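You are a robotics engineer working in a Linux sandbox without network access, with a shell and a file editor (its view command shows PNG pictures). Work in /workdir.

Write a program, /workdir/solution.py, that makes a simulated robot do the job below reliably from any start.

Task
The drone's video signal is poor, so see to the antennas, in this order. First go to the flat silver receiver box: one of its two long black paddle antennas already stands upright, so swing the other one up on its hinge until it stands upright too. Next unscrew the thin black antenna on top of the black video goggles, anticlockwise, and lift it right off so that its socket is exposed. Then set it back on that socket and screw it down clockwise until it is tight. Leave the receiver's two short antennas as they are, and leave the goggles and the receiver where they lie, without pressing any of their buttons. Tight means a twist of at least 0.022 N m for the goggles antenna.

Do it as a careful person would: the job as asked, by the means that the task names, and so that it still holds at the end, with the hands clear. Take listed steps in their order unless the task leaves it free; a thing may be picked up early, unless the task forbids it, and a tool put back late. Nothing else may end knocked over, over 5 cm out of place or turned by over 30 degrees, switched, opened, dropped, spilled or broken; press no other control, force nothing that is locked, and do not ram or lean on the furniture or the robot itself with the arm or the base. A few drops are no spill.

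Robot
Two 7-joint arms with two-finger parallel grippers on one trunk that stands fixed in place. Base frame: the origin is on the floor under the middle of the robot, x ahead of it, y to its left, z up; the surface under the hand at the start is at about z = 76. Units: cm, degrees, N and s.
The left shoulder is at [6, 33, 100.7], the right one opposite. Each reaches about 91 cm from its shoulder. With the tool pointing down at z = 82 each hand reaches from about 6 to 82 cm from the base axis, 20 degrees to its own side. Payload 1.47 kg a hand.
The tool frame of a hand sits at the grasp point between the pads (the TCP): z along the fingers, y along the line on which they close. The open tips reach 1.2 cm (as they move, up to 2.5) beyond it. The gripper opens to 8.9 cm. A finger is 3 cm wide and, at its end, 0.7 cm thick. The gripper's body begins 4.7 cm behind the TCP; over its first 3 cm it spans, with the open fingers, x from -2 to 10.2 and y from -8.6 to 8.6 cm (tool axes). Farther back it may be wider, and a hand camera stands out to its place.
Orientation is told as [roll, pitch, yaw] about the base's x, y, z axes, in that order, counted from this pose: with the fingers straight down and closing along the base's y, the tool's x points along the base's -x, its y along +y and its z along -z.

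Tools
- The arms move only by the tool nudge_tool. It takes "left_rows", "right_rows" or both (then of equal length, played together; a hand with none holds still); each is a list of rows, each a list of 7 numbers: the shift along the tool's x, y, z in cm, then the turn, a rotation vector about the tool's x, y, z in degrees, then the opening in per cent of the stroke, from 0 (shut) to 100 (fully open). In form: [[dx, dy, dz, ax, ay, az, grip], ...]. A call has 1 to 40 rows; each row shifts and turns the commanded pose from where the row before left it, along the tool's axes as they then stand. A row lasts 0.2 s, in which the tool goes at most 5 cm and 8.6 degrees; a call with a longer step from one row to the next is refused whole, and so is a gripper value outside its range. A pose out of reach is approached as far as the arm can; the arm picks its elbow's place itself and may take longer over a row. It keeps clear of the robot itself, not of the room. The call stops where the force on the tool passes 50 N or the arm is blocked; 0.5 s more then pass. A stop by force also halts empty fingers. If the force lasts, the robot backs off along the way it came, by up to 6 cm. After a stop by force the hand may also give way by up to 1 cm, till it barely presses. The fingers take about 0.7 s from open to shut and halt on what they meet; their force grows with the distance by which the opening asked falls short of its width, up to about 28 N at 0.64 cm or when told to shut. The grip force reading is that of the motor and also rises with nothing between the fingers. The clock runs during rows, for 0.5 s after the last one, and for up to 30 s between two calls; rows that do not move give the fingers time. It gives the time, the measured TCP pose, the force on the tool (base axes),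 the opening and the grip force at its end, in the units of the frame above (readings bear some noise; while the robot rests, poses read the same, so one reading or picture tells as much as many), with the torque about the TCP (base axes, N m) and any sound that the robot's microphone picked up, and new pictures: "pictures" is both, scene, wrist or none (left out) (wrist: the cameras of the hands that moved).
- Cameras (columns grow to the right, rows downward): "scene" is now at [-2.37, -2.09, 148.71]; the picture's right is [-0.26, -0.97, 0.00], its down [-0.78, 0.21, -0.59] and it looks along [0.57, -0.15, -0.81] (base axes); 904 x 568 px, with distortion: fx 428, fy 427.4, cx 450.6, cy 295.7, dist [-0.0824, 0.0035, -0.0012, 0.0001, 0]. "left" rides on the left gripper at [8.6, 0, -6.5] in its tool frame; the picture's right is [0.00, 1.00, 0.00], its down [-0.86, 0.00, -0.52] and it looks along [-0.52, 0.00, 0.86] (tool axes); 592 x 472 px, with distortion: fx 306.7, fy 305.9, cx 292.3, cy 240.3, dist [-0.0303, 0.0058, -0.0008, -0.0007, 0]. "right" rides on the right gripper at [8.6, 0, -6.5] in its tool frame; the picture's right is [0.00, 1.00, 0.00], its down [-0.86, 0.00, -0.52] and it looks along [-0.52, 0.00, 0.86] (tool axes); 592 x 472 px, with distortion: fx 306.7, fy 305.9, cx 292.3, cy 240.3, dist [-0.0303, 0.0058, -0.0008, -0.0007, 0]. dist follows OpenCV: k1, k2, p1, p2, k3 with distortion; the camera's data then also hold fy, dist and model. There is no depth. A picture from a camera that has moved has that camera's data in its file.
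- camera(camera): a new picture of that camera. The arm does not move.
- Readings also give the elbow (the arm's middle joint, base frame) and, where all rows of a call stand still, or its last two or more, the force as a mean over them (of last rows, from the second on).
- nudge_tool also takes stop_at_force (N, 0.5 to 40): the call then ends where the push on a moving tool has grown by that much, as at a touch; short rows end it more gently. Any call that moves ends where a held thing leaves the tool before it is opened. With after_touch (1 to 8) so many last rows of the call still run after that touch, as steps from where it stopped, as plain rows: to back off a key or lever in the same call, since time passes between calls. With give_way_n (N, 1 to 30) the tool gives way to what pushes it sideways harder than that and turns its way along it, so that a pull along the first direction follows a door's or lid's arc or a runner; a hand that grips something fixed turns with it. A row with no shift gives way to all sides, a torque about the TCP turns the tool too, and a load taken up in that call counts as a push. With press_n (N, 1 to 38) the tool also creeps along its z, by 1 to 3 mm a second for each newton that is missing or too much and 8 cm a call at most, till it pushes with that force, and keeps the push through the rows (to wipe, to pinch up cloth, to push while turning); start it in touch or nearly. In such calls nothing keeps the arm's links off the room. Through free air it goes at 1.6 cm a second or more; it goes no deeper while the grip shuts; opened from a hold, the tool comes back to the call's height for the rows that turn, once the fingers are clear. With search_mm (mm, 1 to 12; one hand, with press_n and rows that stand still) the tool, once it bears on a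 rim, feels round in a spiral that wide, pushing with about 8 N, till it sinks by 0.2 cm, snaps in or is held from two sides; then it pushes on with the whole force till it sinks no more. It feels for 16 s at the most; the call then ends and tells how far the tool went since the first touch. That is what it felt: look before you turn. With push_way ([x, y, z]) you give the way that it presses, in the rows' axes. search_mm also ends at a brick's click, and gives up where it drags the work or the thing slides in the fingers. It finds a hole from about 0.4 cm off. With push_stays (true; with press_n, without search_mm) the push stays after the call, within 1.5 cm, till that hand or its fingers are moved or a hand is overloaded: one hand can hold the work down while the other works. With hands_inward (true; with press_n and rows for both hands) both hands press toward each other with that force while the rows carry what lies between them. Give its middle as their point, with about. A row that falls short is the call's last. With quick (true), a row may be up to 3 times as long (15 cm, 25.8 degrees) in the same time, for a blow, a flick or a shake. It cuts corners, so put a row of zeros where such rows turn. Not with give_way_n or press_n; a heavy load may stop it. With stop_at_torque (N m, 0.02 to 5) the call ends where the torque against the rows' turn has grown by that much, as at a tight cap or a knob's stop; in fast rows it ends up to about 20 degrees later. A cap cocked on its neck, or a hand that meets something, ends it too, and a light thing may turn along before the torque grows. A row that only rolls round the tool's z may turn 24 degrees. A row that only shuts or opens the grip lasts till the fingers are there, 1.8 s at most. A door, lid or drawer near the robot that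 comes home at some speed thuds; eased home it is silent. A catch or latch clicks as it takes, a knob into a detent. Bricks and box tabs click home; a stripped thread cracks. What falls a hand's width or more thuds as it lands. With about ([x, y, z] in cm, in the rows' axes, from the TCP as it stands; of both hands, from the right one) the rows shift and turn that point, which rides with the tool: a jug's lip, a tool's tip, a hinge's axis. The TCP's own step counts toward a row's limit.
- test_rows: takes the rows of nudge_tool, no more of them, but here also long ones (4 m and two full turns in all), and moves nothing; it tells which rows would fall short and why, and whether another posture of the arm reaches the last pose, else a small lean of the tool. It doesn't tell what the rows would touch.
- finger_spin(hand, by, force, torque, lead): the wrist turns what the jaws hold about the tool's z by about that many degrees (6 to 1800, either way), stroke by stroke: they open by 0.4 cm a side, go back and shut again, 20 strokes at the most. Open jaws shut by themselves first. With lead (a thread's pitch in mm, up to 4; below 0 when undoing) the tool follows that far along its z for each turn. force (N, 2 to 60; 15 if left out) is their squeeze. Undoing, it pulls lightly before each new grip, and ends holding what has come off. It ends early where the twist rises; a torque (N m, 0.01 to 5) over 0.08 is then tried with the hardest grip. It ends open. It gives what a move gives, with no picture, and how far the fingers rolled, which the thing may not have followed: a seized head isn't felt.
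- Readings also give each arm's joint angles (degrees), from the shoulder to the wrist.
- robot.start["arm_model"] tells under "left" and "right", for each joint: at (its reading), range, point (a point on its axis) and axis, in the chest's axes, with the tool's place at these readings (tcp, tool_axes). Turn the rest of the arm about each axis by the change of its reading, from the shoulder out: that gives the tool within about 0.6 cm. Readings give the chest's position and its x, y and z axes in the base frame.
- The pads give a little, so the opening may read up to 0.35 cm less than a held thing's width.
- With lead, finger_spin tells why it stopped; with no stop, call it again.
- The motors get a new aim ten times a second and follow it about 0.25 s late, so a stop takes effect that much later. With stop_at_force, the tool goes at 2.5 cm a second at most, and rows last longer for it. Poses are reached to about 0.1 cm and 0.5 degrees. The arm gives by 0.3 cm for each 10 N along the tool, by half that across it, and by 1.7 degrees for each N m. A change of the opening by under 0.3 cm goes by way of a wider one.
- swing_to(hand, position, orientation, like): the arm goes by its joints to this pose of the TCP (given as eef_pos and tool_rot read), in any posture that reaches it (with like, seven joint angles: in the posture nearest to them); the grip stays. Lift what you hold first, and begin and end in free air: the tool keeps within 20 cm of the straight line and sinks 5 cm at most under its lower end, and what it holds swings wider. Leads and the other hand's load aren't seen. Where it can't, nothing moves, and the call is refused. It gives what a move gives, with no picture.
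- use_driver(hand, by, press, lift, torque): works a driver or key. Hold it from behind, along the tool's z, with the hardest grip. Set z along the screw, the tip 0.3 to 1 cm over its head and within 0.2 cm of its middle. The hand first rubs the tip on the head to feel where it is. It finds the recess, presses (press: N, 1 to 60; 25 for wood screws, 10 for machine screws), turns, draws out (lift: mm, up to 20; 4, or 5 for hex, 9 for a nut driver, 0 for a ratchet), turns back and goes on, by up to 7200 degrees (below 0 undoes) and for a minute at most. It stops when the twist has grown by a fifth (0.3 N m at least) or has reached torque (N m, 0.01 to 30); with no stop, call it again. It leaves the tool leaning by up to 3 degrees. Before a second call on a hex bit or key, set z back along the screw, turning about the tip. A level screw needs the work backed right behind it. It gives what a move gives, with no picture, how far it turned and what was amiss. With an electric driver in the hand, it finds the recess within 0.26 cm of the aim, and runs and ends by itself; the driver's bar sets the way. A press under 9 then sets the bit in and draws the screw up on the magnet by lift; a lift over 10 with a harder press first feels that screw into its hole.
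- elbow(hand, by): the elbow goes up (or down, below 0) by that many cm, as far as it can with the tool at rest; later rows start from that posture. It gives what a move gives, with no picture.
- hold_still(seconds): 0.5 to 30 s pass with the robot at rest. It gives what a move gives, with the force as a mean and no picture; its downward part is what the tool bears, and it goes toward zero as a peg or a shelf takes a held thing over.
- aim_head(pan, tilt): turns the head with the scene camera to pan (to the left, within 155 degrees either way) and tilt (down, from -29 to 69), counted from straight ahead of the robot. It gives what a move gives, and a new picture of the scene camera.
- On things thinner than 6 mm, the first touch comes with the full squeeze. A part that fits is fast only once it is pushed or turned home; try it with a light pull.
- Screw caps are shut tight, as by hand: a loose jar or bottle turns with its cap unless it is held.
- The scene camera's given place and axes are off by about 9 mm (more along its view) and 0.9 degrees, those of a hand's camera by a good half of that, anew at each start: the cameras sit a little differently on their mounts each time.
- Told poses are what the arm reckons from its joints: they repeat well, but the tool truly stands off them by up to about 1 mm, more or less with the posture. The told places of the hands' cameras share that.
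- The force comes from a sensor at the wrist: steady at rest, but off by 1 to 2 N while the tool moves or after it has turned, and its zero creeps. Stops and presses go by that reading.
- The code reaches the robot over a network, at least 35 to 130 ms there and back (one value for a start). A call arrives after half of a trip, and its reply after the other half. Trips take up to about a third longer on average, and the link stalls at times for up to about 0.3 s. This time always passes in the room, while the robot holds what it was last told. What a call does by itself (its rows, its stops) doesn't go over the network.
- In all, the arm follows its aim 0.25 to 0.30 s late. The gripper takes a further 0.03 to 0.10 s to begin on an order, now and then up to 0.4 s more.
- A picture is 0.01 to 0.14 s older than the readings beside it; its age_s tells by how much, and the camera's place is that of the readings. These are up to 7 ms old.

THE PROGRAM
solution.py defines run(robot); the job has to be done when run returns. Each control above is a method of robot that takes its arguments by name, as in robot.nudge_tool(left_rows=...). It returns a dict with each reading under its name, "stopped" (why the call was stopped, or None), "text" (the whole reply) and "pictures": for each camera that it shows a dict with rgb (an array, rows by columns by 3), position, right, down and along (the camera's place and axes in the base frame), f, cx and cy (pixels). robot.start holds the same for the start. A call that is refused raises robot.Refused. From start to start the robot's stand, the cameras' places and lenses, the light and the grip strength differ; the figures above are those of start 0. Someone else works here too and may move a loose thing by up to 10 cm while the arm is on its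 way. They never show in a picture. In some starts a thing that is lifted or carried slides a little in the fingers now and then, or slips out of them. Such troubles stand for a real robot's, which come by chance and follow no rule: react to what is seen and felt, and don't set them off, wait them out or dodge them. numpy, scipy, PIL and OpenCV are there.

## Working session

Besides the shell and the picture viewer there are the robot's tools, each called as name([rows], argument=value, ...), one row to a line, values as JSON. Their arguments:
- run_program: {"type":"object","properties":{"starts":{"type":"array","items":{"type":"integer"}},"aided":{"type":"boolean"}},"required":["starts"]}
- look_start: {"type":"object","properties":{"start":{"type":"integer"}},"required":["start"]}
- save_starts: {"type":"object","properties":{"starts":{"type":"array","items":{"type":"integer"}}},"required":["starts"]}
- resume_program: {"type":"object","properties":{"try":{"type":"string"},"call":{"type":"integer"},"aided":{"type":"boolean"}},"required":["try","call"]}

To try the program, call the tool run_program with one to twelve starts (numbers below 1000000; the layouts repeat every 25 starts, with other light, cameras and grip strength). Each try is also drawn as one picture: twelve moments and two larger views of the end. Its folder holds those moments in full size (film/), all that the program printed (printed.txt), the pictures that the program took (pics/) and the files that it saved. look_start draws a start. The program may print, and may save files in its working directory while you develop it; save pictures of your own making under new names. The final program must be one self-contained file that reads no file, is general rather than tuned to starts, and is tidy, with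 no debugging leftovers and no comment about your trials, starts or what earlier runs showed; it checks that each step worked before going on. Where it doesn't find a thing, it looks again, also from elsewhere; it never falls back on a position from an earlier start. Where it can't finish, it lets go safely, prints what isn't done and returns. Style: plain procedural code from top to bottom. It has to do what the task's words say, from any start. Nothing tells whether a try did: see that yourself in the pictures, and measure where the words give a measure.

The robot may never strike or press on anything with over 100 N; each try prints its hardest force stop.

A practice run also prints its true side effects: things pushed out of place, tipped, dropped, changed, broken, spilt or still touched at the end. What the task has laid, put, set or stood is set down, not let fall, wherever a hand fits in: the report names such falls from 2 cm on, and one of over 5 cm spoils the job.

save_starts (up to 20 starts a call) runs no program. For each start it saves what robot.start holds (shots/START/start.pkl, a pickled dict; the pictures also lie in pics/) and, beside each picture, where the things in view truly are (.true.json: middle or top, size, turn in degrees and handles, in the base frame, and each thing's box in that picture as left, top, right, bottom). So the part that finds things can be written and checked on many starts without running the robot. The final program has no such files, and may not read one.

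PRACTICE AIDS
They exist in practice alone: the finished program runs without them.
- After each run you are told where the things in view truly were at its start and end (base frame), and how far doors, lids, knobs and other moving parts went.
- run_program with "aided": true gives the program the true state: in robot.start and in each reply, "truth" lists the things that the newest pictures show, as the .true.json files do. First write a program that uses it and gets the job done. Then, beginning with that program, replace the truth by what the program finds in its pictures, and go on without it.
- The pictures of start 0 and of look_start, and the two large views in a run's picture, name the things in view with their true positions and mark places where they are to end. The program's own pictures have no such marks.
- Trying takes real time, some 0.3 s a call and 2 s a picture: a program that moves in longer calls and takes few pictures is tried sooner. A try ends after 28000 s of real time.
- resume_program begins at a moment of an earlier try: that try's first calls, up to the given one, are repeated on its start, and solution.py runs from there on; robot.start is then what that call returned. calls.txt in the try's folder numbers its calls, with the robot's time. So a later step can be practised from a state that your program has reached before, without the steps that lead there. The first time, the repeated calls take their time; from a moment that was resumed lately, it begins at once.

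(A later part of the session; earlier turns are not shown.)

```bash
cd /workdir && cat main.py | sed -n 421,1000p
```

```text
    lying = int(paddles[1]['way'][2] < paddles[0]['way'][2])
    bearing = paddles[lying]['azimuth'] - place[2]
    for end in (91, 92, 93, 94):
        swing_up(robot, hand, paddles[lying], place[2] + bearing, end)
        place, paddles = inspect_receiver(robot, hand, place)
        if min(paddle['elevation'] for paddle in paddles) > 86.5:
            return
    raise RuntimeError('the paddle does not stand upright')


# ---------------------------------------------------------------- the goggles' antenna

def holds_antenna(hand):
    return 0.3 < reading(hand, 'width') < 1.5


def socket_shows(view, place):
    x, y = np.mgrid[-0.5:0.5:0.04, -0.5:0.5:0.04]
    red, _, blue = np.moveaxis(view['rgb'].astype(float), -1, 0)
    gold = sample(view, red - blue, origin(GOGGLES, place) + np.stack([x, y, 0 * x + 0.3], -1)) > 25
    return gold.mean() > 0.1


def grip_pose(screw, rise=0.0):
    return origin(GOGGLES, screw['place']) + (GRIP_HEIGHT + rise) * UP, tool_axes(0, 0, screw['yaw'])


def roll_to(robot, hand, screw, yaw, angle):
    """Turns the hand about the antenna and counts how far that undoes it."""
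    by = yaw - screw['yaw']
    poses = [(hand['goal'][0], tool_axes(0, 0, a)) for a in np.linspace(screw['yaw'], yaw, int(abs(by) // 90) + 2)]
    require(move(robot, hand, poses[1:], angle=angle, stop_at_torque=0.4), 'the hand is kept from turning')
    screw['yaw'] = yaw
    if hand['grip'] == SHUT:
        screw['undone'] += by


def bear_down(robot, hand):
    """Leans lightly on the antenna, so that its thread bites and the goggles don't turn with it."""
    rest(robot, hand, 6, press_n=4)
    position, axes = hand['goal']
    hand['goal'] = np.r_[position[:2], reading(hand, 'eef_pos')[2]], axes


def regrip(robot, hand, screw, yaw):
    """Lets go, turns the hand to yaw, centres it on the socket as now seen and grips."""
    set_grip(robot, hand, OPEN)
    roll_to(robot, hand, screw, yaw, 16)
    place = track(look(robot, hand), GOGGLES, screw['place'])
    if place is not None:
        screw['place'] = place
    hand['goal'] = reading(hand, 'eef_pos'), hand['goal'][1]
    move(robot, hand, [grip_pose(screw)])
    set_grip(robot, hand, SHUT)
    require(holds_antenna(hand), 'the antenna is not between the fingers')
    bear_down(robot, hand)


def grasp_antenna(robot, hand):
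    """Finds the antenna and grips it from above; returns the state of the screwing."""
    for _ in range(4):
        place = survey(robot, hand, GOGGLES)
        # Strokes end where the camera looks across the row of words, not along it.
        end = max(range(-30, -130, -10), key=lambda yaw: min(abs((place[2] - yaw) % 180 - 90), 40))
        screw = dict(place=place, yaw=end, end=end, undone=0.0)
        move(robot, hand, [grip_pose(screw, 15), grip_pose(screw, 7)])
        views = [look(robot, hand)]
        screw['place'] = track(views[0], GOGGLES, place)
        if screw['place'] is not None and move(robot, hand, [grip_pose(screw)], step=0.5, stop_at_force=4):
            for yaw in (end, end - 240, end - 180):
                roll_to(robot, hand, screw, yaw, 16)
                views.append(look(robot, hand))
            screw['place'] = reconcile(views[1:], GOGGLES, screw['place'])
            if screw['place'] is not None:
                root, bends = origin(GOGGLES, screw['place']) + WHIP_HINGE * UP, np.arange(360)
                contrast = rod_contrast(views, root, heading(bends, WHIP_SLOPE), WHIP)
                if contrast.max() > 0.25:
                    regrip(robot, hand, screw, end - (end - bends[contrast.argmax()]) % 180)  # across the bend
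                    return screw
        shift(robot, hand, 8 * UP)
        park(robot, hand)
    raise RuntimeError("the goggles' antenna could not be made out")


def comes_off(robot, hand, screw):
    """Tries the antenna with a light pull; it is off if nothing resists and the socket comes to light."""
    pose = hand['goal']
    for rise in (0.45, 0.3, 0.6):
        shift(robot, hand, rise * UP, stop_at_force=15)
        if rest(robot, hand)[0] < -1.5:
            break
    else:
        if socket_shows(look(robot, hand), screw['place']):
            return True
    move(robot, hand, [pose], step=0.15, stop_at_force=10)
    return False


def unscrew(robot, hand, screw):
    """Undoes the antenna and lifts it clear; returns an angle through which its thread still held."""
    start, thread = screw['undone'], 0.0
    for _ in range(12):
        roll_to(robot, hand, screw, screw['end'], 8)
        if comes_off(robot, hand, screw):
            move(robot, hand, [grip_pose(screw, LIFT)], step=0.5)
            return thread
        thread = screw['undone'] - start
        regrip(robot, hand, screw, screw['end'] - 180)
    raise RuntimeError('the antenna does not come off')


def set_on_socket(robot, hand, screw):
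    """Lowers the antenna onto the bare socket until it bears, however far it sticks out of the fingers."""
    for _ in range(3):
        view = look(robot, hand)
        require(holds_antenna(hand), 'the antenna slipped out of the fingers')
        screw['place'] = track(view, GOGGLES, screw['place'])
        if screw['place'] is not None and socket_shows(view, screw['place']):
            if move(robot, hand, [grip_pose(screw, 1.2)], step=0.4, stop_at_force=3):
                move(robot, hand, [grip_pose(screw, -0.5)], step=0.1, stop_at_force=3)
            bear_down(robot, hand)
            return
        shift(robot, hand, 10 * UP, step=1)
        screw['place'] = survey(robot, hand, GOGGLES)
        move(robot, hand, [grip_pose(screw, 15), grip_pose(screw, LIFT)], step=1)
    raise RuntimeError('the socket does not show')


def screw_down(robot, hand, screw, thread):
    """Turns the antenna in until it is tight and lets go; False if the thread does not take or is crossed."""
    start, twists = screw['undone'], [rest(robot, hand)[1]]
    while start - screw['undone'] < thread + 360:
        require(holds_antenna(hand), 'the antenna slipped out of the fingers')
        if screw['yaw'] <= screw['end'] - 200:
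            if comes_off(robot, hand, screw):
                return False
            regrip(robot, hand, screw, screw['yaw'] + 180)
        runs_freely = start - screw['undone'] < thread - 60 and twists[-1] - np.median(twists) < TIGHT
        roll_to(robot, hand, screw, screw['yaw'] - (10 if runs_freely else 2), 5 if runs_freely else 1)
        twists.append(reading(hand, 'moment')[2])
        held = np.mean(twists[-5:])
        if held - np.median(twists) > 1.7 * TIGHT:
            if start - screw['undone'] < thread / 2:
                return False
            set_grip(robot, hand, OPEN)
            twist = held - np.mean([rest(robot, hand)[1] for _ in range(4)])
            if twist > 1.3 * TIGHT:
                print(f'The antenna is tight at {twist:.3f} N m.')
                return True
            set_grip(robot, hand, SHUT)
    raise RuntimeError('the antenna does not get tight')


def refit(robot, hand, screw, thread):
    for _ in range(4):
        set_on_socket(robot, hand, screw)
        if screw_down(robot, hand, screw, thread):
            return
        unscrew(robot, hand, screw)
    raise RuntimeError('the thread does not take')


# ---------------------------------------------------------------- the job

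def let_go(robot, hand):
    """Lowers what the hand holds until it bears, opens the fingers and draws them clear."""
    if holds_antenna(hand):
        shift(robot, hand, (TABLE - hand['goal'][0][2]) * UP, step=0.3, stop_at_force=3)
    set_grip(robot, hand, OPEN)
    retreat(robot, hand)


def run(robot):
    left, right = (dict(name=name, side=side, reply=robot.start, grip=OPEN, mount={})
                   for name, side in (('left', 1), ('right', -1)))
    left['goal'], right['goal'] = measured_pose(left), measured_pose(right)
    to_do = ['standing the paddle upright', "lifting the goggles' antenna off", 'screwing that antenna back on']
    try:
        for hand in (right, left):
            park(robot, hand)
            calibrate_camera(robot, hand)
        raise_paddle(robot, left)
        to_do.pop(0)
        retreat(robot, left)
        screw = grasp_antenna(robot, right)
        thread = unscrew(robot, right, screw)
        to_do.pop(0)
        refit(robot, right, screw, thread)
    except (RuntimeError, robot.Refused) as problem:
        print(f"Not done: {', '.join(to_do)}; {problem}.")
    for hand in (right, left):
        let_go(robot, hand)
```

```bash
cd /workdir && ls runs | tail -20 && ls runs/020_* | head -40
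```

```text
016_start17
016_start18
016_start19
016_start20
016_start21
017_start17
018_start15
018_start17
018_start22
018_start23
019_start15
019_start24
019_start25
019_start26
020_start27
020_start28
020_start29
020_start30
020_start31
020_start32
runs/020_start27:
calls.txt
film
film.png
pics
printed.txt
solution.py

runs/020_start28:
calls.txt
film
film.png
pics
printed.txt
solution.py

runs/020_start29:
calls.txt
film
film.png
pics
printed.txt
solution.py

runs/020_start30:
calls.txt
film
film.png
pics
printed.txt
solution.py

runs/020_start31:
calls.txt
film
film.png
pics
printed.txt
solution.py
```

View /workdir/runs/020_start27/film.png

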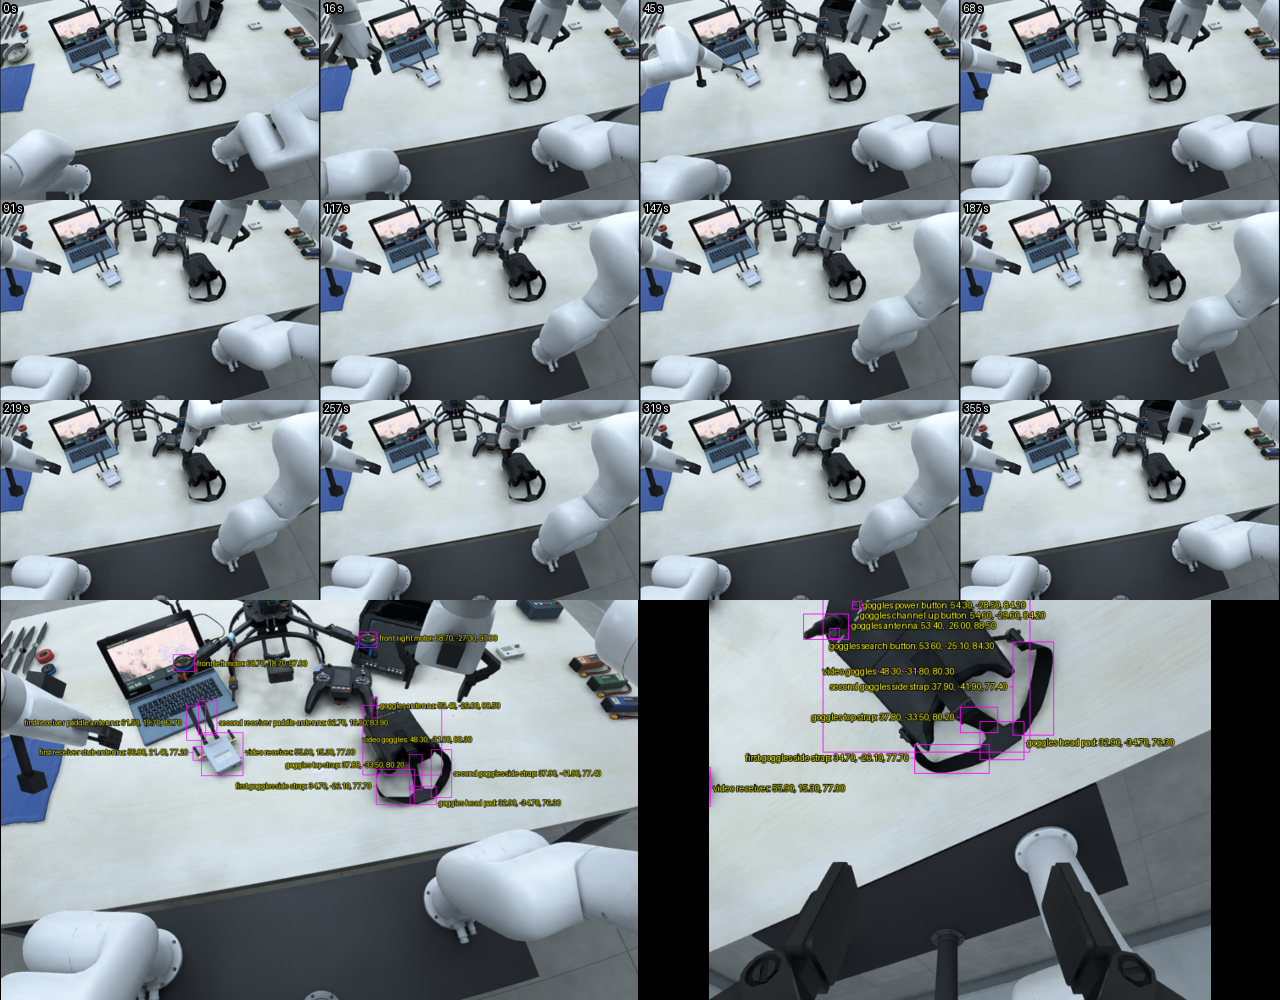

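run_program(starts=[33,34,35,36,37,38,39,40,41,42,43,44])

```text
start 33: the program ran to its end; ended at 345 s after 251 calls; force stops 0; side effects: none; picture: runs/021_start33/film.png
truly, at the start (base frame, cm): first receiver paddle antenna middle [68.6, 31.1, 78.7], turned to 13.7 degrees (shut 14.0, open 90.0); video goggles middle [53.1, -27.3, 80.3], turned -79.0 degrees; goggles antenna middle [59.1, -21.6, 88.5], turned -79.0 degrees; first goggles side strap middle [39.6, -21.2, 77.7], its own corners [[45.1, -20.1, 79.5], [43.8, -20.2, 81.6], [35.7, -26.9, 76.3], [38.1, -26.9, 76.3]], 59% lying open; goggles top strap middle [42.6, -29.0, 80.2], its own corners [[44.8, -29.6, 84.3], [44.7, -27.2, 84.3], [39.7, -28.6, 76.3], [40.2, -30.9, 76.3]], 61% lying open; goggles search button middle [58.4, -20.5, 84.3], slid to -0.0 (shut 0.0, open 0.1); goggles head pad middle [37.7, -29.9, 76.3], turned -87.0 degrees; second goggles side strap middle [42.4, -37.1, 77.4], its own corners [[47.1, -37.7, 81.5], [48.5, -36.7, 79.8], [38.5, -32.7, 76.3], [36.2, -33.2, 76.3]], 76% lying open; front right motor middle [73.7, -22.3, 97.0], turned to -0.0 degrees (shut 0.0, open 360.0); camera record button middle [70.9, 2.7, 90.6], slid to -0.0 (shut 0.0, open 0.1); camera power button middle [73.1, -2.7, 90.6], slid to -0.0 (shut 0.0, open 0.1); action camera middle [73.1, 0.7, 90.1], turned -90.0 degrees
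truly, at the end (base frame, cm): first receiver paddle antenna middle [66.4, 24.8, 83.7], turned to 89.9 degrees (shut 14.0, open 90.0); video goggles middle [53.4, -26.9, 80.3], turned -80.0 degrees; goggles top strap middle [42.7, -28.6, 80.2], its own corners [[45.0, -29.2, 84.3], [45.0, -26.8, 84.3], [39.8, -28.3, 76.4], [40.4, -30.7, 76.4]], 62% lying open; goggles antenna middle [58.4, -21.1, 88.5], turned 45.0 degrees; goggles head pad middle [37.8, -29.8, 76.4], turned -84.0 degrees; first goggles side strap middle [39.8, -21.1, 77.7], its own corners [[45.4, -19.7, 79.5], [44.2, -19.7, 81.6], [35.7, -26.9, 76.3], [38.1, -26.8, 76.4]], 60% lying open; second goggles side strap middle [42.8, -37.0, 77.4], its own corners [[47.2, -37.3, 81.5], [48.6, -36.3, 79.8], [38.8, -32.5, 76.4], [36.5, -33.2, 76.3]], 75% lying open; goggles search button middle [58.7, -20.2, 84.3], slid to -0.0 (shut 0.0, open 0.1); front left motor middle [73.7, 23.7, 97.0], turned to -0.0 degrees (shut 0.0, open 360.0); front right motor middle [73.7, -22.3, 97.0], turned to -0.0 degrees (shut 0.0, open 360.0); first receiver stub antenna middle [61.8, 26.6, 77.2], turned to -0.0 degrees (shut 0.0, open 90.0); second receiver paddle antenna middle [67.7, 21.7, 83.9], turned to 90.0 degrees (shut 13.0, open 90.0); video receiver middle [60.9, 20.4, 77.0], turned -68.0 degrees; second receiver stub antenna middle [66.1, 16.8, 77.2], turned to -0.0 degrees (shut 0.0, open 90.0)
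truly, parts that move: first receiver paddle antenna turns from 14 (shut) to 90 (open) degrees: 13.7 at the start, 13.7 to 89.9 on the way, 89.9 at the end; goggles search button slides from 0 (shut) to 1 (open) mm: -0 at the start, -0 to -0 on the way, -0 at the end; front right motor turns from 0 (shut) to 360 (open) degrees: -0 at the start, -0 to -0 on the way, -0 at the end; camera record button slides from 0 (shut) to 1 (open) mm: -0 at the start, -0 to -0 on the way, -0 at the end; camera power button slides from 0 (shut) to 1 (open) mm: -0 at the start, -0 to -0 on the way, -0 at the end; goggles band down button slides from 0 (shut) to 1 (open) mm: -0 at the start, -0 to -0 on the way, -0 at the end; goggles channel down button slides from 0 (shut) to 1 (open) mm: -0 at the start, -0 to -0 on the way, -0 at the end; front left motor turns from 0 (shut) to 360 (open) degrees: -0 at the start, -0 to -0 on the way, -0 at the end
The antenna is tight at 0.044 N m.

start 34: the program ran to its end; ended at 346 s after 248 calls; force stops 0; side effects: none; picture: runs/021_start34/film.png
truly, at the start (base frame, cm): first receiver paddle antenna middle [68.6, 26.1, 78.7], turned to 13.7 degrees (shut 14.0, open 90.0); video goggles middle [53.1, -32.3, 80.3], turned -79.0 degrees; first goggles side strap middle [39.7, -26.2, 77.7], its own corners [[45.1, -25.1, 79.5], [43.8, -25.2, 81.6], [35.7, -31.9, 76.3], [38.1, -31.9, 76.3]], 59% lying open; goggles antenna middle [59.1, -26.6, 88.5], turned -79.0 degrees; goggles top strap middle [42.6, -34.0, 80.2], its own corners [[44.8, -34.6, 84.3], [44.7, -32.2, 84.3], [39.7, -33.6, 76.3], [40.2, -35.9, 76.3]], 61% lying open; goggles search button middle [58.4, -25.4, 84.3], slid to -0.0 (shut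 0.0, open 0.1); goggles head pad middle [37.7, -34.9, 76.3], turned -87.0 degrees; front right motor middle [73.7, -27.3, 97.0], turned to -0.0 degrees (shut 0.0, open 360.0); camera record button middle [70.9, -2.3, 90.6], slid to -0.0 (shut 0.0, open 0.1); second goggles side strap middle [42.4, -42.1, 77.4], its own corners [[47.2, -42.7, 81.5], [48.5, -41.7, 79.8], [38.5, -37.7, 76.3], [36.2, -38.2, 76.3]], 76% lying open; camera power button middle [73.1, -7.7, 90.6], slid to -0.0 (shut 0.0, open 0.1); action camera middle [73.1, -4.3, 90.1], turned -90.0 degrees
truly, at the end (base frame, cm): first receiver paddle antenna middle [66.4, 19.7, 83.7], turned to 89.3 degrees (shut 14.0, open 90.0); video goggles middle [53.2, -32.1, 80.3], turned -80.0 degrees; goggles top strap middle [42.7, -33.8, 80.2], its own corners [[44.9, -34.3, 84.3], [44.8, -31.9, 84.3], [39.7, -33.4, 76.3], [40.3, -35.7, 76.3]], 62% lying open; goggles antenna middle [58.3, -26.3, 88.5], turned 45.0 degrees; first goggles side strap middle [39.7, -26.1, 77.7], its own corners [[45.3, -24.9, 79.5], [44.0, -24.9, 81.6], [35.7, -31.9, 76.3], [38.1, -31.8, 76.3]], 60% lying open; goggles head pad middle [37.8, -34.8, 76.3], turned -85.0 degrees; second goggles side strap middle [42.6, -42.1, 77.4], its own corners [[47.1, -42.5, 81.4], [48.5, -41.5, 79.8], [38.7, -37.6, 76.3], [36.4, -38.2, 76.3]], 77% lying open; front right motor middle [73.7, -27.3, 97.0], turned to -0.0 degrees (shut 0.0, open 360.0); front left motor middle [73.7, 18.7, 97.0], turned to -0.0 degrees (shut 0.0, open 360.0); first receiver stub antenna middle [61.8, 21.5, 77.2], turned to -0.0 degrees (shut 0.0, open 90.0); second receiver paddle antenna middle [67.7, 16.6, 83.9], turned to 90.0 degrees (shut 13.0, open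 90.0); video receiver middle [60.9, 15.3, 77.0], turned -68.0 degrees; transmitter power button middle [73.2, -23.3, 81.7], slid to -0.0 (shut 0.0, open 0.1); transmitter bind button middle [73.6, -22.0, 81.7], slid to -0.0 (shut 0.0, open 0.1)
truly, parts that move: first receiver paddle antenna turns from 14 (shut) to 90 (open) degrees: 13.7 at the start, 13.7 to 89.3 on the way, 89.3 at the end; goggles search button slides from 0 (shut) to 1 (open) mm: -0 at the start, -0 to -0 on the way, -0 at the end; front right motor turns from 0 (shut) to 360 (open) degrees: -0 at the start, -0 to -0 on the way, -0 at the end; camera record button slides from 0 (shut) to 1 (open) mm: -0 at the start, -0 to -0 on the way, -0 at the end; camera power button slides from 0 (shut) to 1 (open) mm: -0 at the start, -0 to -0 on the way, -0 at the end; transmitter power button slides from 0 (shut) to 1 (open) mm: -0 at the start, -0 to -0 on the way, -0 at the end; transmitter bind button slides from 0 (shut) to 1 (open) mm: -0 at the start, -0 to -0 on the way, -0 at the end; goggles power button slides from 0 (shut) to 1 (open) mm: -0 at the start, -0 to -0 on the way, -0 at the end
The antenna is tight at 0.044 N m.

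start 35: the program ran to its end; ended at 353 s after 251 calls; force stops 0; side effects: none; picture: runs/021_start35/film.png
truly, at the start (base frame, cm): first receiver paddle antenna middle [63.6, 31.1, 78.7], turned to 13.7 degrees (shut 14.0, open 90.0); video goggles middle [48.1, -27.3, 80.3], turned -79.0 degrees; goggles antenna middle [54.1, -21.6, 88.5], turned -79.0 degrees; goggles search button middle [53.4, -20.5, 84.3], slid to -0.0 (shut 0.0, open 0.1); goggles power button middle [54.1, -23.8, 84.2], slid to -0.0 (shut 0.0, open 0.1); goggles channel up button middle [54.4, -25.0, 84.2], slid to -0.0 (shut 0.0, open 0.1); camera record button middle [65.9, 2.7, 90.6], slid to -0.0 (shut 0.0, open 0.1); camera power button middle [68.1, -2.7, 90.6], slid to -0.0 (shut 0.0, open 0.1); goggles band up button middle [54.7, -26.1, 84.2], slid to -0.0 (shut 0.0, open 0.1); goggles menu button middle [54.9, -27.2, 84.2], slid to -0.0 (shut 0.0, open 0.1); action camera middle [68.1, 0.7, 90.1], turned -90.0 degrees; front right motor middle [68.7, -22.3, 97.0], turned to -0.0 degrees (shut 0.0, open 360.0); goggles band down button middle [55.3, -29.2, 84.2], slid to -0.0 (shut 0.0, open 0.1); first goggles side strap middle [34.6, -21.2, 77.7], its own corners [[40.1, -20.1, 79.5], [38.8, -20.2, 81.6], [30.7, -26.9, 76.3], [33.1, -26.9, 76.3]], 59% lying open; goggles channel down button middle [55.6, -30.7, 84.2], slid to -0.0 (shut 0.0, open 0.1); goggles top strap middle [37.6, -29.0, 80.2], its own corners [[39.8, -29.6, 84.3], [39.7, -27.2, 84.3], [34.7, -28.6, 76.3], [35.2, -30.9, 76.3]], 61% lying open
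truly, at the end (base frame, cm): first receiver paddle antenna middle [61.4, 24.9, 83.7], turned to 88.2 degrees (shut 14.0, open 90.0); video goggles middle [48.2, -26.9, 80.3], turned -79.0 degrees; goggles antenna middle [53.2, -21.1, 88.5], turned 44.0 degrees; goggles top strap middle [37.7, -28.6, 80.2], its own corners [[39.9, -29.2, 84.3], [39.8, -26.8, 84.3], [34.8, -28.3, 76.3], [35.4, -30.7, 76.3]], 60% lying open; goggles menu button middle [55.0, -26.9, 84.2], slid to -0.0 (shut 0.0, open 0.1); goggles band up button middle [54.8, -25.8, 84.2], slid to -0.0 (shut 0.0, open 0.1); goggles channel up button middle [54.5, -24.6, 84.2], slid to -0.0 (shut 0.0, open 0.1); goggles power button middle [54.2, -23.5, 84.2], slid to -0.0 (shut 0.0, open 0.1); goggles search button middle [53.5, -20.1, 84.3], slid to -0.0 (shut 0.0, open 0.1); second goggles side strap middle [37.7, -37.0, 77.4], its own corners [[42.2, -37.3, 81.5], [43.5, -36.3, 79.8], [33.8, -32.5, 76.3], [31.5, -33.2, 76.3]], 75% lying open; first goggles side strap middle [34.6, -21.1, 77.7], its own corners [[40.2, -19.7, 79.5], [39.0, -19.7, 81.6], [30.7, -26.9, 76.3], [33.1, -26.8, 76.3]], 60% lying open; goggles head pad middle [32.8, -29.8, 76.3], turned -84.0 degrees; front left motor middle [68.7, 23.7, 97.0], turned to -0.0 degrees (shut 0.0, open 360.0); front right motor middle [68.7, -22.3, 97.0], turned to -0.0 degrees (shut 0.0, open 360.0); second receiver paddle antenna middle [62.7, 21.6, 83.9], turned to 90.0 degrees (shut 13.0, open 90.0); first receiver stub antenna middle [56.7, 26.5, 77.2], turned to -0.0 degrees (shut 0.0, open 90.0)
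truly, parts that move: first receiver paddle antenna turns from 14 (shut) to 90 (open) degrees: 13.7 at the start, 13.7 to 88.7 on the way, 88.2 at the end; goggles search button slides from 0 (shut) to 1 (open) mm: -0 at the start, -0 to -0 on the way, -0 at the end; goggles power button slides from 0 (shut) to 1 (open) mm: -0 at the start, -0 to -0 on the way, -0 at the end; goggles channel up button slides from 0 (shut) to 1 (open) mm: -0 at the start, -0 to -0 on the way, -0 at the end; camera record button slides from 0 (shut) to 1 (open) mm: -0 at the start, -0 to -0 on the way, -0 at the end; camera power button slides from 0 (shut) to 1 (open) mm: -0 at the start, -0 to -0 on the way, -0 at the end; goggles band up button slides from 0 (shut) to 1 (open) mm: -0 at the start, -0 to -0 on the way, -0 at the end; goggles menu button slides from 0 (shut) to 1 (open) mm: -0 at the start, -0 to -0 on the way, -0 at the end
The antenna is tight at 0.067 N m.

start 36: the program ran to its end; ended at 366 s after 251 calls; force stops 0; side effects: none; picture: runs/021_start36/film.png
truly, at the start (base frame, cm): first receiver paddle antenna middle [63.6, 26.1, 78.7], turned to 13.7 degrees (shut 14.0, open 90.0); video goggles middle [48.1, -32.3, 80.3], turned -79.0 degrees; goggles antenna middle [54.1, -26.6, 88.5], turned -79.0 degrees; goggles search button middle [53.4, -25.5, 84.3], slid to -0.0 (shut 0.0, open 0.1); goggles power button middle [54.1, -28.8, 84.2], slid to -0.0 (shut 0.0, open 0.1); goggles channel up button middle [54.4, -30.0, 84.2], slid to -0.0 (shut 0.0, open 0.1); camera record button middle [65.9, -2.3, 90.6], slid to -0.0 (shut 0.0, open 0.1); camera power button middle [68.1, -7.7, 90.6], slid to -0.0 (shut 0.0, open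 0.1); goggles band up button middle [54.7, -31.1, 84.2], slid to -0.0 (shut 0.0, open 0.1); action camera middle [68.1, -4.3, 90.1], turned -90.0 degrees; goggles menu button middle [54.9, -32.2, 84.2], slid to -0.0 (shut 0.0, open 0.1); front right motor middle [68.7, -27.3, 97.0], turned to -0.0 degrees (shut 0.0, open 360.0); first goggles side strap middle [34.6, -26.2, 77.7], its own corners [[40.1, -25.1, 79.5], [38.8, -25.2, 81.6], [30.7, -31.9, 76.3], [33.1, -31.9, 76.3]], 59% lying open; goggles band down button middle [55.3, -34.2, 84.2], slid to -0.0 (shut 0.0, open 0.1); goggles channel down button middle [55.6, -35.7, 84.2], slid to -0.0 (shut 0.0, open 0.1); goggles top strap middle [37.6, -34.0, 80.2], its own corners [[39.8, -34.6, 84.3], [39.7, -32.2, 84.3], [34.7, -33.6, 76.3], [35.2, -35.9, 76.3]], 61% lying open
truly, at the end (base frame, cm): first receiver paddle antenna middle [61.3, 19.7, 83.7], turned to 89.1 degrees (shut 14.0, open 90.0); video goggles middle [48.4, -31.9, 80.3], turned -79.0 degrees; goggles antenna middle [53.4, -26.1, 88.5], turned 45.0 degrees; goggles top strap middle [37.8, -33.7, 80.2], its own corners [[40.1, -34.2, 84.3], [40.0, -31.8, 84.3], [34.8, -33.4, 76.4], [35.3, -35.7, 76.4]], 65% lying open; goggles search button middle [53.7, -25.1, 84.3], slid to -0.0 (shut 0.0, open 0.1); goggles power button middle [54.4, -28.5, 84.2], slid to -0.0 (shut 0.0, open 0.1); first goggles side strap middle [34.7, -26.1, 77.7], its own corners [[40.4, -24.7, 79.5], [39.1, -24.8, 81.6], [30.7, -31.8, 76.3], [33.1, -31.8, 76.4]], 59% lying open; goggles head pad middle [32.8, -34.8, 76.4], turned -84.0 degrees; front right motor middle [68.7, -27.3, 97.0], turned to -0.0 degrees (shut 0.0, open 360.0); second goggles side strap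 middle [37.8, -42.0, 77.4], its own corners [[42.4, -42.3, 81.5], [43.8, -41.3, 79.8], [33.8, -37.5, 76.4], [31.5, -38.2, 76.3]], 74% lying open; front left motor middle [68.7, 18.7, 97.0], turned to -0.0 degrees (shut 0.0, open 360.0); second receiver paddle antenna middle [62.7, 16.6, 83.9], turned to 90.0 degrees (shut 13.0, open 90.0); first receiver stub antenna middle [56.7, 21.5, 77.2], turned to -0.0 degrees (shut 0.0, open 90.0); video receiver middle [55.9, 15.3, 77.0], turned -67.0 degrees; transmitter power button middle [68.2, -23.3, 81.7], slid to -0.0 (shut 0.0, open 0.1); transmitter bind button middle [68.6, -22.0, 81.7], slid to -0.0 (shut 0.0, open 0.1)
truly, parts that move: first receiver paddle antenna turns from 14 (shut) to 90 (open) degrees: 13.7 at the start, 13.7 to 89.1 on the way, 89.1 at the end; goggles search button slides from 0 (shut) to 1 (open) mm: -0 at the start, -0 to -0 on the way, -0 at the end; goggles power button slides from 0 (shut) to 1 (open) mm: -0 at the start, -0 to -0 on the way, -0 at the end; goggles channel up button slides from 0 (shut) to 1 (open) mm: -0 at the start, -0 to -0 on the way, -0 at the end; camera record button slides from 0 (shut) to 1 (open) mm: -0 at the start, -0 to -0 on the way, -0 at the end; camera power button slides from 0 (shut) to 1 (open) mm: -0 at the start, -0 to -0 on the way, -0 at the end; goggles band up button slides from 0 (shut) to 1 (open) mm: -0 at the start, -0 to -0 on the way, -0 at the end; goggles menu button slides from 0 (shut) to 1 (open) mm: -0 at the start, -0 to -0 on the way, -0 at the end
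The antenna is tight at 0.058 N m.

start 37: the program ran to its end; ended at 345 s after 248 calls; force stops 0; side effects: none; picture: runs/021_start37/film.png
truly, at the start (base frame, cm): first receiver paddle antenna middle [68.6, 26.1, 78.7], turned to 13.7 degrees (shut 14.0, open 90.0); video goggles middle [53.1, -32.3, 80.3], turned -79.0 degrees; goggles antenna middle [59.1, -26.6, 88.5], turned -79.0 degrees; first goggles side strap middle [39.6, -26.2, 77.7], its own corners [[45.1, -25.1, 79.5], [43.8, -25.2, 81.6], [35.7, -31.9, 76.3], [38.1, -31.9, 76.3]], 59% lying open; goggles search button middle [58.4, -25.5, 84.3], slid to -0.0 (shut 0.0, open 0.1); front left motor middle [73.7, 18.7, 97.0], turned to -0.0 degrees (shut 0.0, open 360.0); second receiver paddle antenna middle [67.7, 17.0, 83.9], turned to 90.0 degrees (shut 13.0, open 90.0); goggles top strap middle [42.6, -34.0, 80.2], its own corners [[44.8, -34.6, 84.3], [44.7, -32.2, 84.3], [39.7, -33.6, 76.3], [40.2, -35.9, 76.3]], 61% lying open; video receiver middle [61.0, 15.6, 77.0], turned -66.0 degrees; first receiver stub antenna middle [61.7, 21.8, 77.2], turned to -0.0 degrees (shut 0.0, open 90.0); camera record button middle [70.9, -2.3, 90.6], slid to -0.0 (shut 0.0, open 0.1); goggles head pad middle [37.7, -34.9, 76.3], turned -87.0 degrees; camera power button middle [73.1, -7.7, 90.6], slid to -0.0 (shut 0.0, open 0.1); action camera middle [73.1, -4.3, 90.1], turned -90.0 degrees; second receiver stub antenna middle [66.2, 12.1, 77.2], turned to -0.0 degrees (shut 0.0, open 90.0); front right motor middle [73.7, -27.3, 97.0], turned to -0.0 degrees (shut 0.0, open 360.0)
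truly, at the end (base frame, cm): first receiver paddle antenna middle [66.6, 19.6, 83.7], turned to 89.2 degrees (shut 14.0, open 90.0); video goggles middle [53.4, -31.9, 80.3], turned -79.0 degrees; goggles top strap middle [42.7, -33.8, 80.2], its own corners [[45.1, -34.3, 84.3], [45.0, -31.9, 84.3], [39.7, -33.4, 76.4], [40.3, -35.7, 76.4]], 62% lying open; goggles antenna middle [58.3, -26.1, 88.5], turned 48.0 degrees; first goggles side strap middle [39.7, -26.2, 77.7], its own corners [[45.3, -24.8, 79.5], [44.0, -24.9, 81.6], [35.7, -31.9, 76.3], [38.1, -31.8, 76.3]], 60% lying open; goggles head pad middle [37.8, -34.8, 76.4], turned -85.0 degrees; second goggles side strap middle [42.7, -42.0, 77.4], its own corners [[47.4, -42.4, 81.5], [48.8, -41.4, 79.8], [38.7, -37.6, 76.3], [36.4, -38.2, 76.3]], 74% lying open; front right motor middle [73.7, -27.3, 97.0], turned to -0.0 degrees (shut 0.0, open 360.0); front left motor middle [73.7, 18.7, 97.0], turned to -0.0 degrees (shut 0.0, open 360.0); first receiver stub antenna middle [61.9, 21.4, 77.2], turned to -0.0 degrees (shut 0.0, open 90.0); second receiver paddle antenna middle [67.8, 16.4, 83.9], turned to 90.0 degrees (shut 13.0, open 90.0); video receiver middle [61.0, 15.3, 77.0], turned -68.0 degrees; transmitter power button middle [73.2, -23.3, 81.7], slid to -0.0 (shut 0.0, open 0.1); transmitter bind button middle [73.6, -22.0, 81.7], slid to -0.0 (shut 0.0, open 0.1)
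truly, parts that move: first receiver paddle antenna turns from 14 (shut) to 90 (open) degrees: 13.7 at the start, 13.7 to 89.2 on the way, 89.2 at the end; goggles search button slides from 0 (shut) to 1 (open) mm: -0 at the start, -0 to -0 on the way, -0 at the end; front left motor turns from 0 (shut) to 360 (open) degrees: -0 at the start, -0 to -0 on the way, -0 at the end; second receiver paddle antenna turns from 13 (shut) to 90 (open) degrees: 90 at the start, 90 to 90 on the way, 90 at the end; first receiver stub antenna turns from 0 (shut) to 90 (open) degrees: -0 at the start, -0 to -0 on the way, -0 at the end; camera record button slides from 0 (shut) to 1 (open) mm: -0 at the start, -0 to -0 on the way, -0 at the end; camera power button slides from 0 (shut) to 1 (open) mm: -0 at the start, -0 to -0 on the way, -0 at the end; second receiver stub antenna turns from 0 (shut) to 90 (open) degrees: -0 at the start, -0 to -0 on the way, -0 at the end
The antenna is tight at 0.041 N m.

start 38: the program ran to its end; ended at 348 s after 251 calls; force stops 0; side effects: none; picture: runs/021_start38/film.png
truly, at the start (base frame, cm): first receiver paddle antenna middle [63.6, 31.1, 78.7], turned to 13.7 degrees (shut 14.0, open 90.0); video goggles middle [48.1, -27.3, 80.3], turned -79.0 degrees; goggles antenna middle [54.1, -21.6, 88.5], turned -79.0 degrees; goggles search button middle [53.4, -20.5, 84.3], slid to -0.0 (shut 0.0, open 0.1); goggles power button middle [54.1, -23.8, 84.2], slid to -0.0 (shut 0.0, open 0.1); goggles channel up button middle [54.4, -25.0, 84.2], slid to -0.0 (shut 0.0, open 0.1); goggles band up button middle [54.7, -26.1, 84.2], slid to -0.0 (shut 0.0, open 0.1); goggles menu button middle [54.9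, -27.2, 84.2], slid to -0.0 (shut 0.0, open 0.1); front right motor middle [68.7, -22.3, 97.0], turned to -0.0 degrees (shut 0.0, open 360.0); goggles band down button middle [55.3, -29.2, 84.2], slid to -0.0 (shut 0.0, open 0.1); camera power button middle [68.1, -2.7, 90.6], slid to -0.0 (shut 0.0, open 0.1); goggles channel down button middle [55.6, -30.7, 84.2], slid to -0.0 (shut 0.0, open 0.1); first goggles side strap middle [34.6, -21.2, 77.7], its own corners [[40.1, -20.1, 79.5], [38.8, -20.2, 81.6], [30.7, -26.9, 76.3], [33.1, -26.9, 76.3]], 59% lying open; camera record button middle [65.9, 2.7, 90.6], slid to -0.0 (shut 0.0, open 0.1); goggles top strap middle [37.6, -29.0, 80.2], its own corners [[39.8, -29.6, 84.3], [39.7, -27.2, 84.3], [34.7, -28.6, 76.3], [35.2, -30.9, 76.3]], 61% lying open; action camera middle [68.1, 0.7, 90.1], turned -90.0 degrees
truly, at the end (base frame, cm): first receiver paddle antenna middle [61.4, 24.7, 83.7], turned to 89.2 degrees (shut 14.0, open 90.0); video goggles middle [48.3, -27.0, 80.3], turned -80.0 degrees; goggles antenna middle [53.4, -21.2, 88.5], turned 45.0 degrees; goggles top strap middle [37.7, -28.7, 80.2], its own corners [[40.0, -29.2, 84.3], [39.9, -26.8, 84.3], [34.8, -28.4, 76.3], [35.3, -30.7, 76.3]], 61% lying open; goggles menu button middle [55.1, -27.0, 84.2], slid to -0.0 (shut 0.0, open 0.1); goggles band up button middle [54.9, -25.9, 84.2], slid to -0.0 (shut 0.0, open 0.1); goggles channel up button middle [54.6, -24.7, 84.2], slid to -0.0 (shut 0.0, open 0.1); goggles power button middle [54.3, -23.6, 84.2], slid to -0.0 (shut 0.0, open 0.1); goggles search button middle [53.6, -20.2, 84.3], slid to -0.0 (shut 0.0, open 0.1); second goggles side strap middle [37.7, -37.0, 77.4], its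 own corners [[42.2, -37.3, 81.5], [43.6, -36.4, 79.8], [33.8, -32.5, 76.3], [31.5, -33.2, 76.3]], 74% lying open; first goggles side strap middle [34.7, -21.1, 77.7], its own corners [[40.4, -19.7, 79.5], [39.1, -19.7, 81.6], [30.7, -26.9, 76.3], [33.1, -26.8, 76.3]], 60% lying open; goggles head pad middle [32.8, -29.8, 76.3], turned -84.0 degrees; front left motor middle [68.7, 23.7, 97.0], turned to -0.0 degrees (shut 0.0, open 360.0); front right motor middle [68.7, -22.3, 97.0], turned to -0.0 degrees (shut 0.0, open 360.0); second receiver paddle antenna middle [62.7, 21.5, 83.9], turned to 90.0 degrees (shut 13.0, open 90.0); first receiver stub antenna middle [56.8, 26.5, 77.2], turned to -0.0 degrees (shut 0.0, open 90.0)
truly, parts that move: first receiver paddle antenna turns from 14 (shut) to 90 (open) degrees: 13.7 at the start, 13.7 to 89.2 on the way, 89.2 at the end; goggles search button slides from 0 (shut) to 1 (open) mm: -0 at the start, -0 to -0 on the way, -0 at the end; goggles power button slides from 0 (shut) to 1 (open) mm: -0 at the start, -0 to -0 on the way, -0 at the end; goggles channel up button slides from 0 (shut) to 1 (open) mm: -0 at the start, -0 to -0 on the way, -0 at the end; goggles band up button slides from 0 (shut) to 1 (open) mm: -0 at the start, -0 to -0 on the way, -0 at the end; goggles menu button slides from 0 (shut) to 1 (open) mm: -0 at the start, -0 to -0 on the way, -0 at the end; front right motor turns from 0 (shut) to 360 (open) degrees: -0 at the start, -0 to -0 on the way, -0 at the end; goggles band down button slides from 0 (shut) to 1 (open) mm: -0 at the start, -0 to -0 on the way, -0 at the end
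The antenna is tight at 0.047 N m.

start 39: the program ran to its end; ended at 344 s after 247 calls; force stops 0; side effects: none; picture: runs/021_start39/film.png
truly, at the start (base frame, cm): first receiver paddle antenna middle [63.6, 26.1, 78.7], turned to 13.7 degrees (shut 14.0, open 90.0); video goggles middle [48.1, -32.3, 80.3], turned -79.0 degrees; goggles antenna middle [54.1, -26.6, 88.5], turned -79.0 degrees; goggles search button middle [53.4, -25.5, 84.3], slid to -0.0 (shut 0.0, open 0.1); goggles power button middle [54.1, -28.8, 84.2], slid to -0.0 (shut 0.0, open 0.1); goggles channel up button middle [54.4, -30.0, 84.2], slid to -0.0 (shut 0.0, open 0.1); goggles band up button middle [54.7, -31.1, 84.2], slid to -0.0 (shut 0.0, open 0.1); goggles menu button middle [54.9, -32.2, 84.2], slid to -0.0 (shut 0.0, open 0.1); camera power button middle [68.1, -7.7, 90.6], slid to -0.0 (shut 0.0, open 0.1); camera record button middle [65.9, -2.3, 90.6], slid to -0.0 (shut 0.0, open 0.1); first goggles side strap middle [34.6, -26.2, 77.7], its own corners [[40.1, -25.1, 79.5], [38.8, -25.2, 81.6], [30.7, -31.9, 76.3], [33.1, -31.9, 76.3]], 59% lying open; goggles band down button middle [55.3, -34.2, 84.2], slid to -0.0 (shut 0.0, open 0.1); action camera middle [68.1, -4.3, 90.1], turned -90.0 degrees; front right motor middle [68.7, -27.3, 97.0], turned to -0.0 degrees (shut 0.0, open 360.0); goggles top strap middle [37.6, -34.0, 80.2], its own corners [[39.8, -34.6, 84.3], [39.7, -32.2, 84.3], [34.7, -33.6, 76.3], [35.2, -35.9, 76.3]], 61% lying open; goggles channel down button middle [55.6, -35.7, 84.2], slid to -0.0 (shut 0.0, open 0.1)
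truly, at the end (base frame, cm): first receiver paddle antenna middle [61.4, 19.7, 83.7], turned to 89.5 degrees (shut 14.0, open 90.0); video goggles middle [48.4, -31.9, 80.3], turned -78.0 degrees; goggles antenna middle [53.2, -25.9, 88.5], turned 47.0 degrees; goggles top strap middle [37.7, -33.8, 80.2], its own corners [[40.1, -34.3, 84.3], [40.0, -31.9, 84.3], [34.8, -33.4, 76.3], [35.3, -35.7, 76.3]], 62% lying open; goggles search button middle [53.5, -25.0, 84.3], slid to -0.0 (shut 0.0, open 0.1); first goggles side strap middle [34.6, -26.1, 77.7], its own corners [[40.2, -24.8, 79.5], [38.9, -24.9, 81.6], [30.7, -31.9, 76.3], [33.1, -31.8, 76.3]], 61% lying open; goggles head pad middle [32.8, -34.8, 76.4], turned -85.0 degrees; front right motor middle [68.7, -27.3, 97.0], turned to -0.0 degrees (shut 0.0, open 360.0); second goggles side strap middle [37.8, -41.9, 77.4], its own corners [[42.5, -42.4, 81.5], [43.9, -41.4, 79.8], [33.7, -37.6, 76.3], [31.4, -38.2, 76.3]], 73% lying open; front left motor middle [68.7, 18.7, 97.0], turned to -0.0 degrees (shut 0.0, open 360.0); second receiver paddle antenna middle [62.7, 16.6, 83.9], turned to 90.0 degrees (shut 13.0, open 90.0); first receiver stub antenna middle [56.8, 21.5, 77.2], turned to -0.0 degrees (shut 0.0, open 90.0); video receiver middle [55.9, 15.3, 77.0], turned -68.0 degrees; transmitter power button middle [68.2, -23.3, 81.7], slid to -0.0 (shut 0.0, open 0.1); transmitter bind button middle [68.6, -22.0, 81.7], slid to -0.0 (shut 0.0, open 0.1); transmitter beeper button middle [69.0, -20.7, 81.7], slid to -0.0 (shut 0.0, open 0.1)
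truly, parts that move: first receiver paddle antenna turns from 14 (shut) to 90 (open) degrees: 13.7 at the start, 13.7 to 89.5 on the way, 89.5 at the end; goggles search button slides from 0 (shut) to 1 (open) mm: -0 at the start, -0 to -0 on the way, -0 at the end; goggles power button slides from 0 (shut) to 1 (open) mm: -0 at the start, -0 to -0 on the way, -0 at the end; goggles channel up button slides from 0 (shut) to 1 (open) mm: -0 at the start, -0 to -0 on the way, -0 at the end; goggles band up button slides from 0 (shut) to 1 (open) mm: -0 at the start, -0 to -0 on the way, -0 at the end; goggles menu button slides from 0 (shut) to 1 (open) mm: -0 at the start, -0 to -0 on the way, -0 at the end; camera power button slides from 0 (shut) to 1 (open) mm: -0 at the start, -0 to -0 on the way, -0 at the end; camera record button slides from 0 (shut) to 1 (open) mm: -0 at the start, -0 to -0 on the way, -0 at the end
The antenna is tight at 0.052 N m.

start 40: the program ran to its end; ended at 333 s after 252 calls; force stops 0; side effects: none; picture: runs/021_start40/film.png
truly, at the start (base frame, cm): first receiver paddle antenna middle [68.6, 26.1, 78.7], turned to 13.7 degrees (shut 14.0, open 90.0); video goggles middle [53.1, -32.3, 80.3], turned -79.0 degrees; goggles antenna middle [59.1, -26.6, 88.5], turned -79.0 degrees; goggles search button middle [58.4, -25.5, 84.3], slid to -0.0 (shut 0.0, open 0.1); first goggles side strap middle [39.6, -26.2, 77.7], its own corners [[45.1, -25.1, 79.5], [43.8, -25.2, 81.6], [35.7, -31.9, 76.3], [38.1, -31.9, 76.3]], 59% lying open; goggles power button middle [59.1, -28.8, 84.2], slid to -0.0 (shut 0.0, open 0.1); goggles top strap middle [42.6, -34.0, 80.2], its own corners [[44.8, -34.6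, 84.3], [44.7, -32.2, 84.3], [39.7, -33.6, 76.3], [40.2, -35.9, 76.3]], 61% lying open; goggles band down button middle [60.3, -34.2, 84.2], slid to -0.0 (shut 0.0, open 0.1); goggles channel down button middle [60.6, -35.7, 84.2], slid to -0.0 (shut 0.0, open 0.1); goggles head pad middle [37.7, -34.9, 76.3], turned -87.0 degrees; camera record button middle [70.9, -2.3, 90.6], slid to -0.0 (shut 0.0, open 0.1); camera power button middle [73.1, -7.7, 90.6], slid to -0.0 (shut 0.0, open 0.1); action camera middle [73.1, -4.3, 90.1], turned -90.0 degrees; second goggles side strap middle [42.4, -42.1, 77.4], its own corners [[47.1, -42.7, 81.5], [48.5, -41.7, 79.8], [38.5, -37.7, 76.3], [36.2, -38.2, 76.3]], 76% lying open; transmitter power button middle [73.2, -23.3, 81.7], slid to -0.0 (shut 0.0, open 0.1); transmitter bind button middle [73.6, -22.0, 81.7], slid to -0.0 (shut 0.0, open 0.1)
truly, at the end (base frame, cm): first receiver paddle antenna middle [66.4, 19.8, 83.7], turned to 89.1 degrees (shut 14.0, open 90.0); video goggles middle [53.3, -31.8, 80.3], turned -81.0 degrees; goggles top strap middle [42.8, -33.4, 80.2], its own corners [[45.0, -33.9, 84.3], [45.0, -31.5, 84.3], [39.8, -33.1, 76.3], [40.5, -35.4, 76.3]], 58% lying open; goggles antenna middle [58.5, -26.1, 88.5], turned 44.0 degrees; first goggles side strap middle [39.8, -26.0, 77.7], its own corners [[45.6, -24.5, 79.5], [44.3, -24.4, 81.5], [35.7, -31.8, 76.3], [38.1, -31.7, 76.3]], 60% lying open; goggles head pad middle [37.9, -34.6, 76.3], turned -82.0 degrees; second goggles side strap middle [42.9, -42.0, 77.4], its own corners [[47.0, -42.1, 81.4], [48.4, -41.1, 79.8], [39.0, -37.4, 76.3], [36.7, -38.1, 76.3]], 76% lying open; front right motor middle [73.7, -27.3, 97.0], turned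 to -0.0 degrees (shut 0.0, open 360.0); front left motor middle [73.7, 18.7, 97.0], turned to -0.0 degrees (shut 0.0, open 360.0); first receiver stub antenna middle [61.7, 21.5, 77.2], turned to -0.0 degrees (shut 0.0, open 90.0); second receiver paddle antenna middle [67.7, 16.6, 83.9], turned to 90.0 degrees (shut 13.0, open 90.0); video receiver middle [60.9, 15.3, 77.0], turned -67.0 degrees; transmitter power button middle [73.2, -23.3, 81.7], slid to -0.0 (shut 0.0, open 0.1); transmitter bind button middle [73.6, -22.0, 81.7], slid to -0.0 (shut 0.0, open 0.1)
truly, parts that move: first receiver paddle antenna turns from 14 (shut) to 90 (open) degrees: 13.7 at the start, 13.7 to 89.3 on the way, 89.1 at the end; goggles search button slides from 0 (shut) to 1 (open) mm: -0 at the start, -0 to -0 on the way, -0 at the end; goggles power button slides from 0 (shut) to 1 (open) mm: -0 at the start, -0 to -0 on the way, -0 at the end; goggles band down button slides from 0 (shut) to 1 (open) mm: -0 at the start, -0 to -0 on the way, -0 at the end; goggles channel down button slides from 0 (shut) to 1 (open) mm: -0 at the start, -0 to -0 on the way, -0 at the end; camera record button slides from 0 (shut) to 1 (open) mm: -0 at the start, -0 to -0 on the way, -0 at the end; camera power button slides from 0 (shut) to 1 (open) mm: -0 at the start, -0 to -0 on the way, -0 at the end; transmitter power button slides from 0 (shut) to 1 (open) mm: -0 at the start, -0 to -0 on the way, -0 at the end
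The antenna is tight at 0.054 N m.

start 41: the program ran to its end; ended at 356 s after 250 calls; force stops 0; side effects: none; picture: runs/021_start41/film.png
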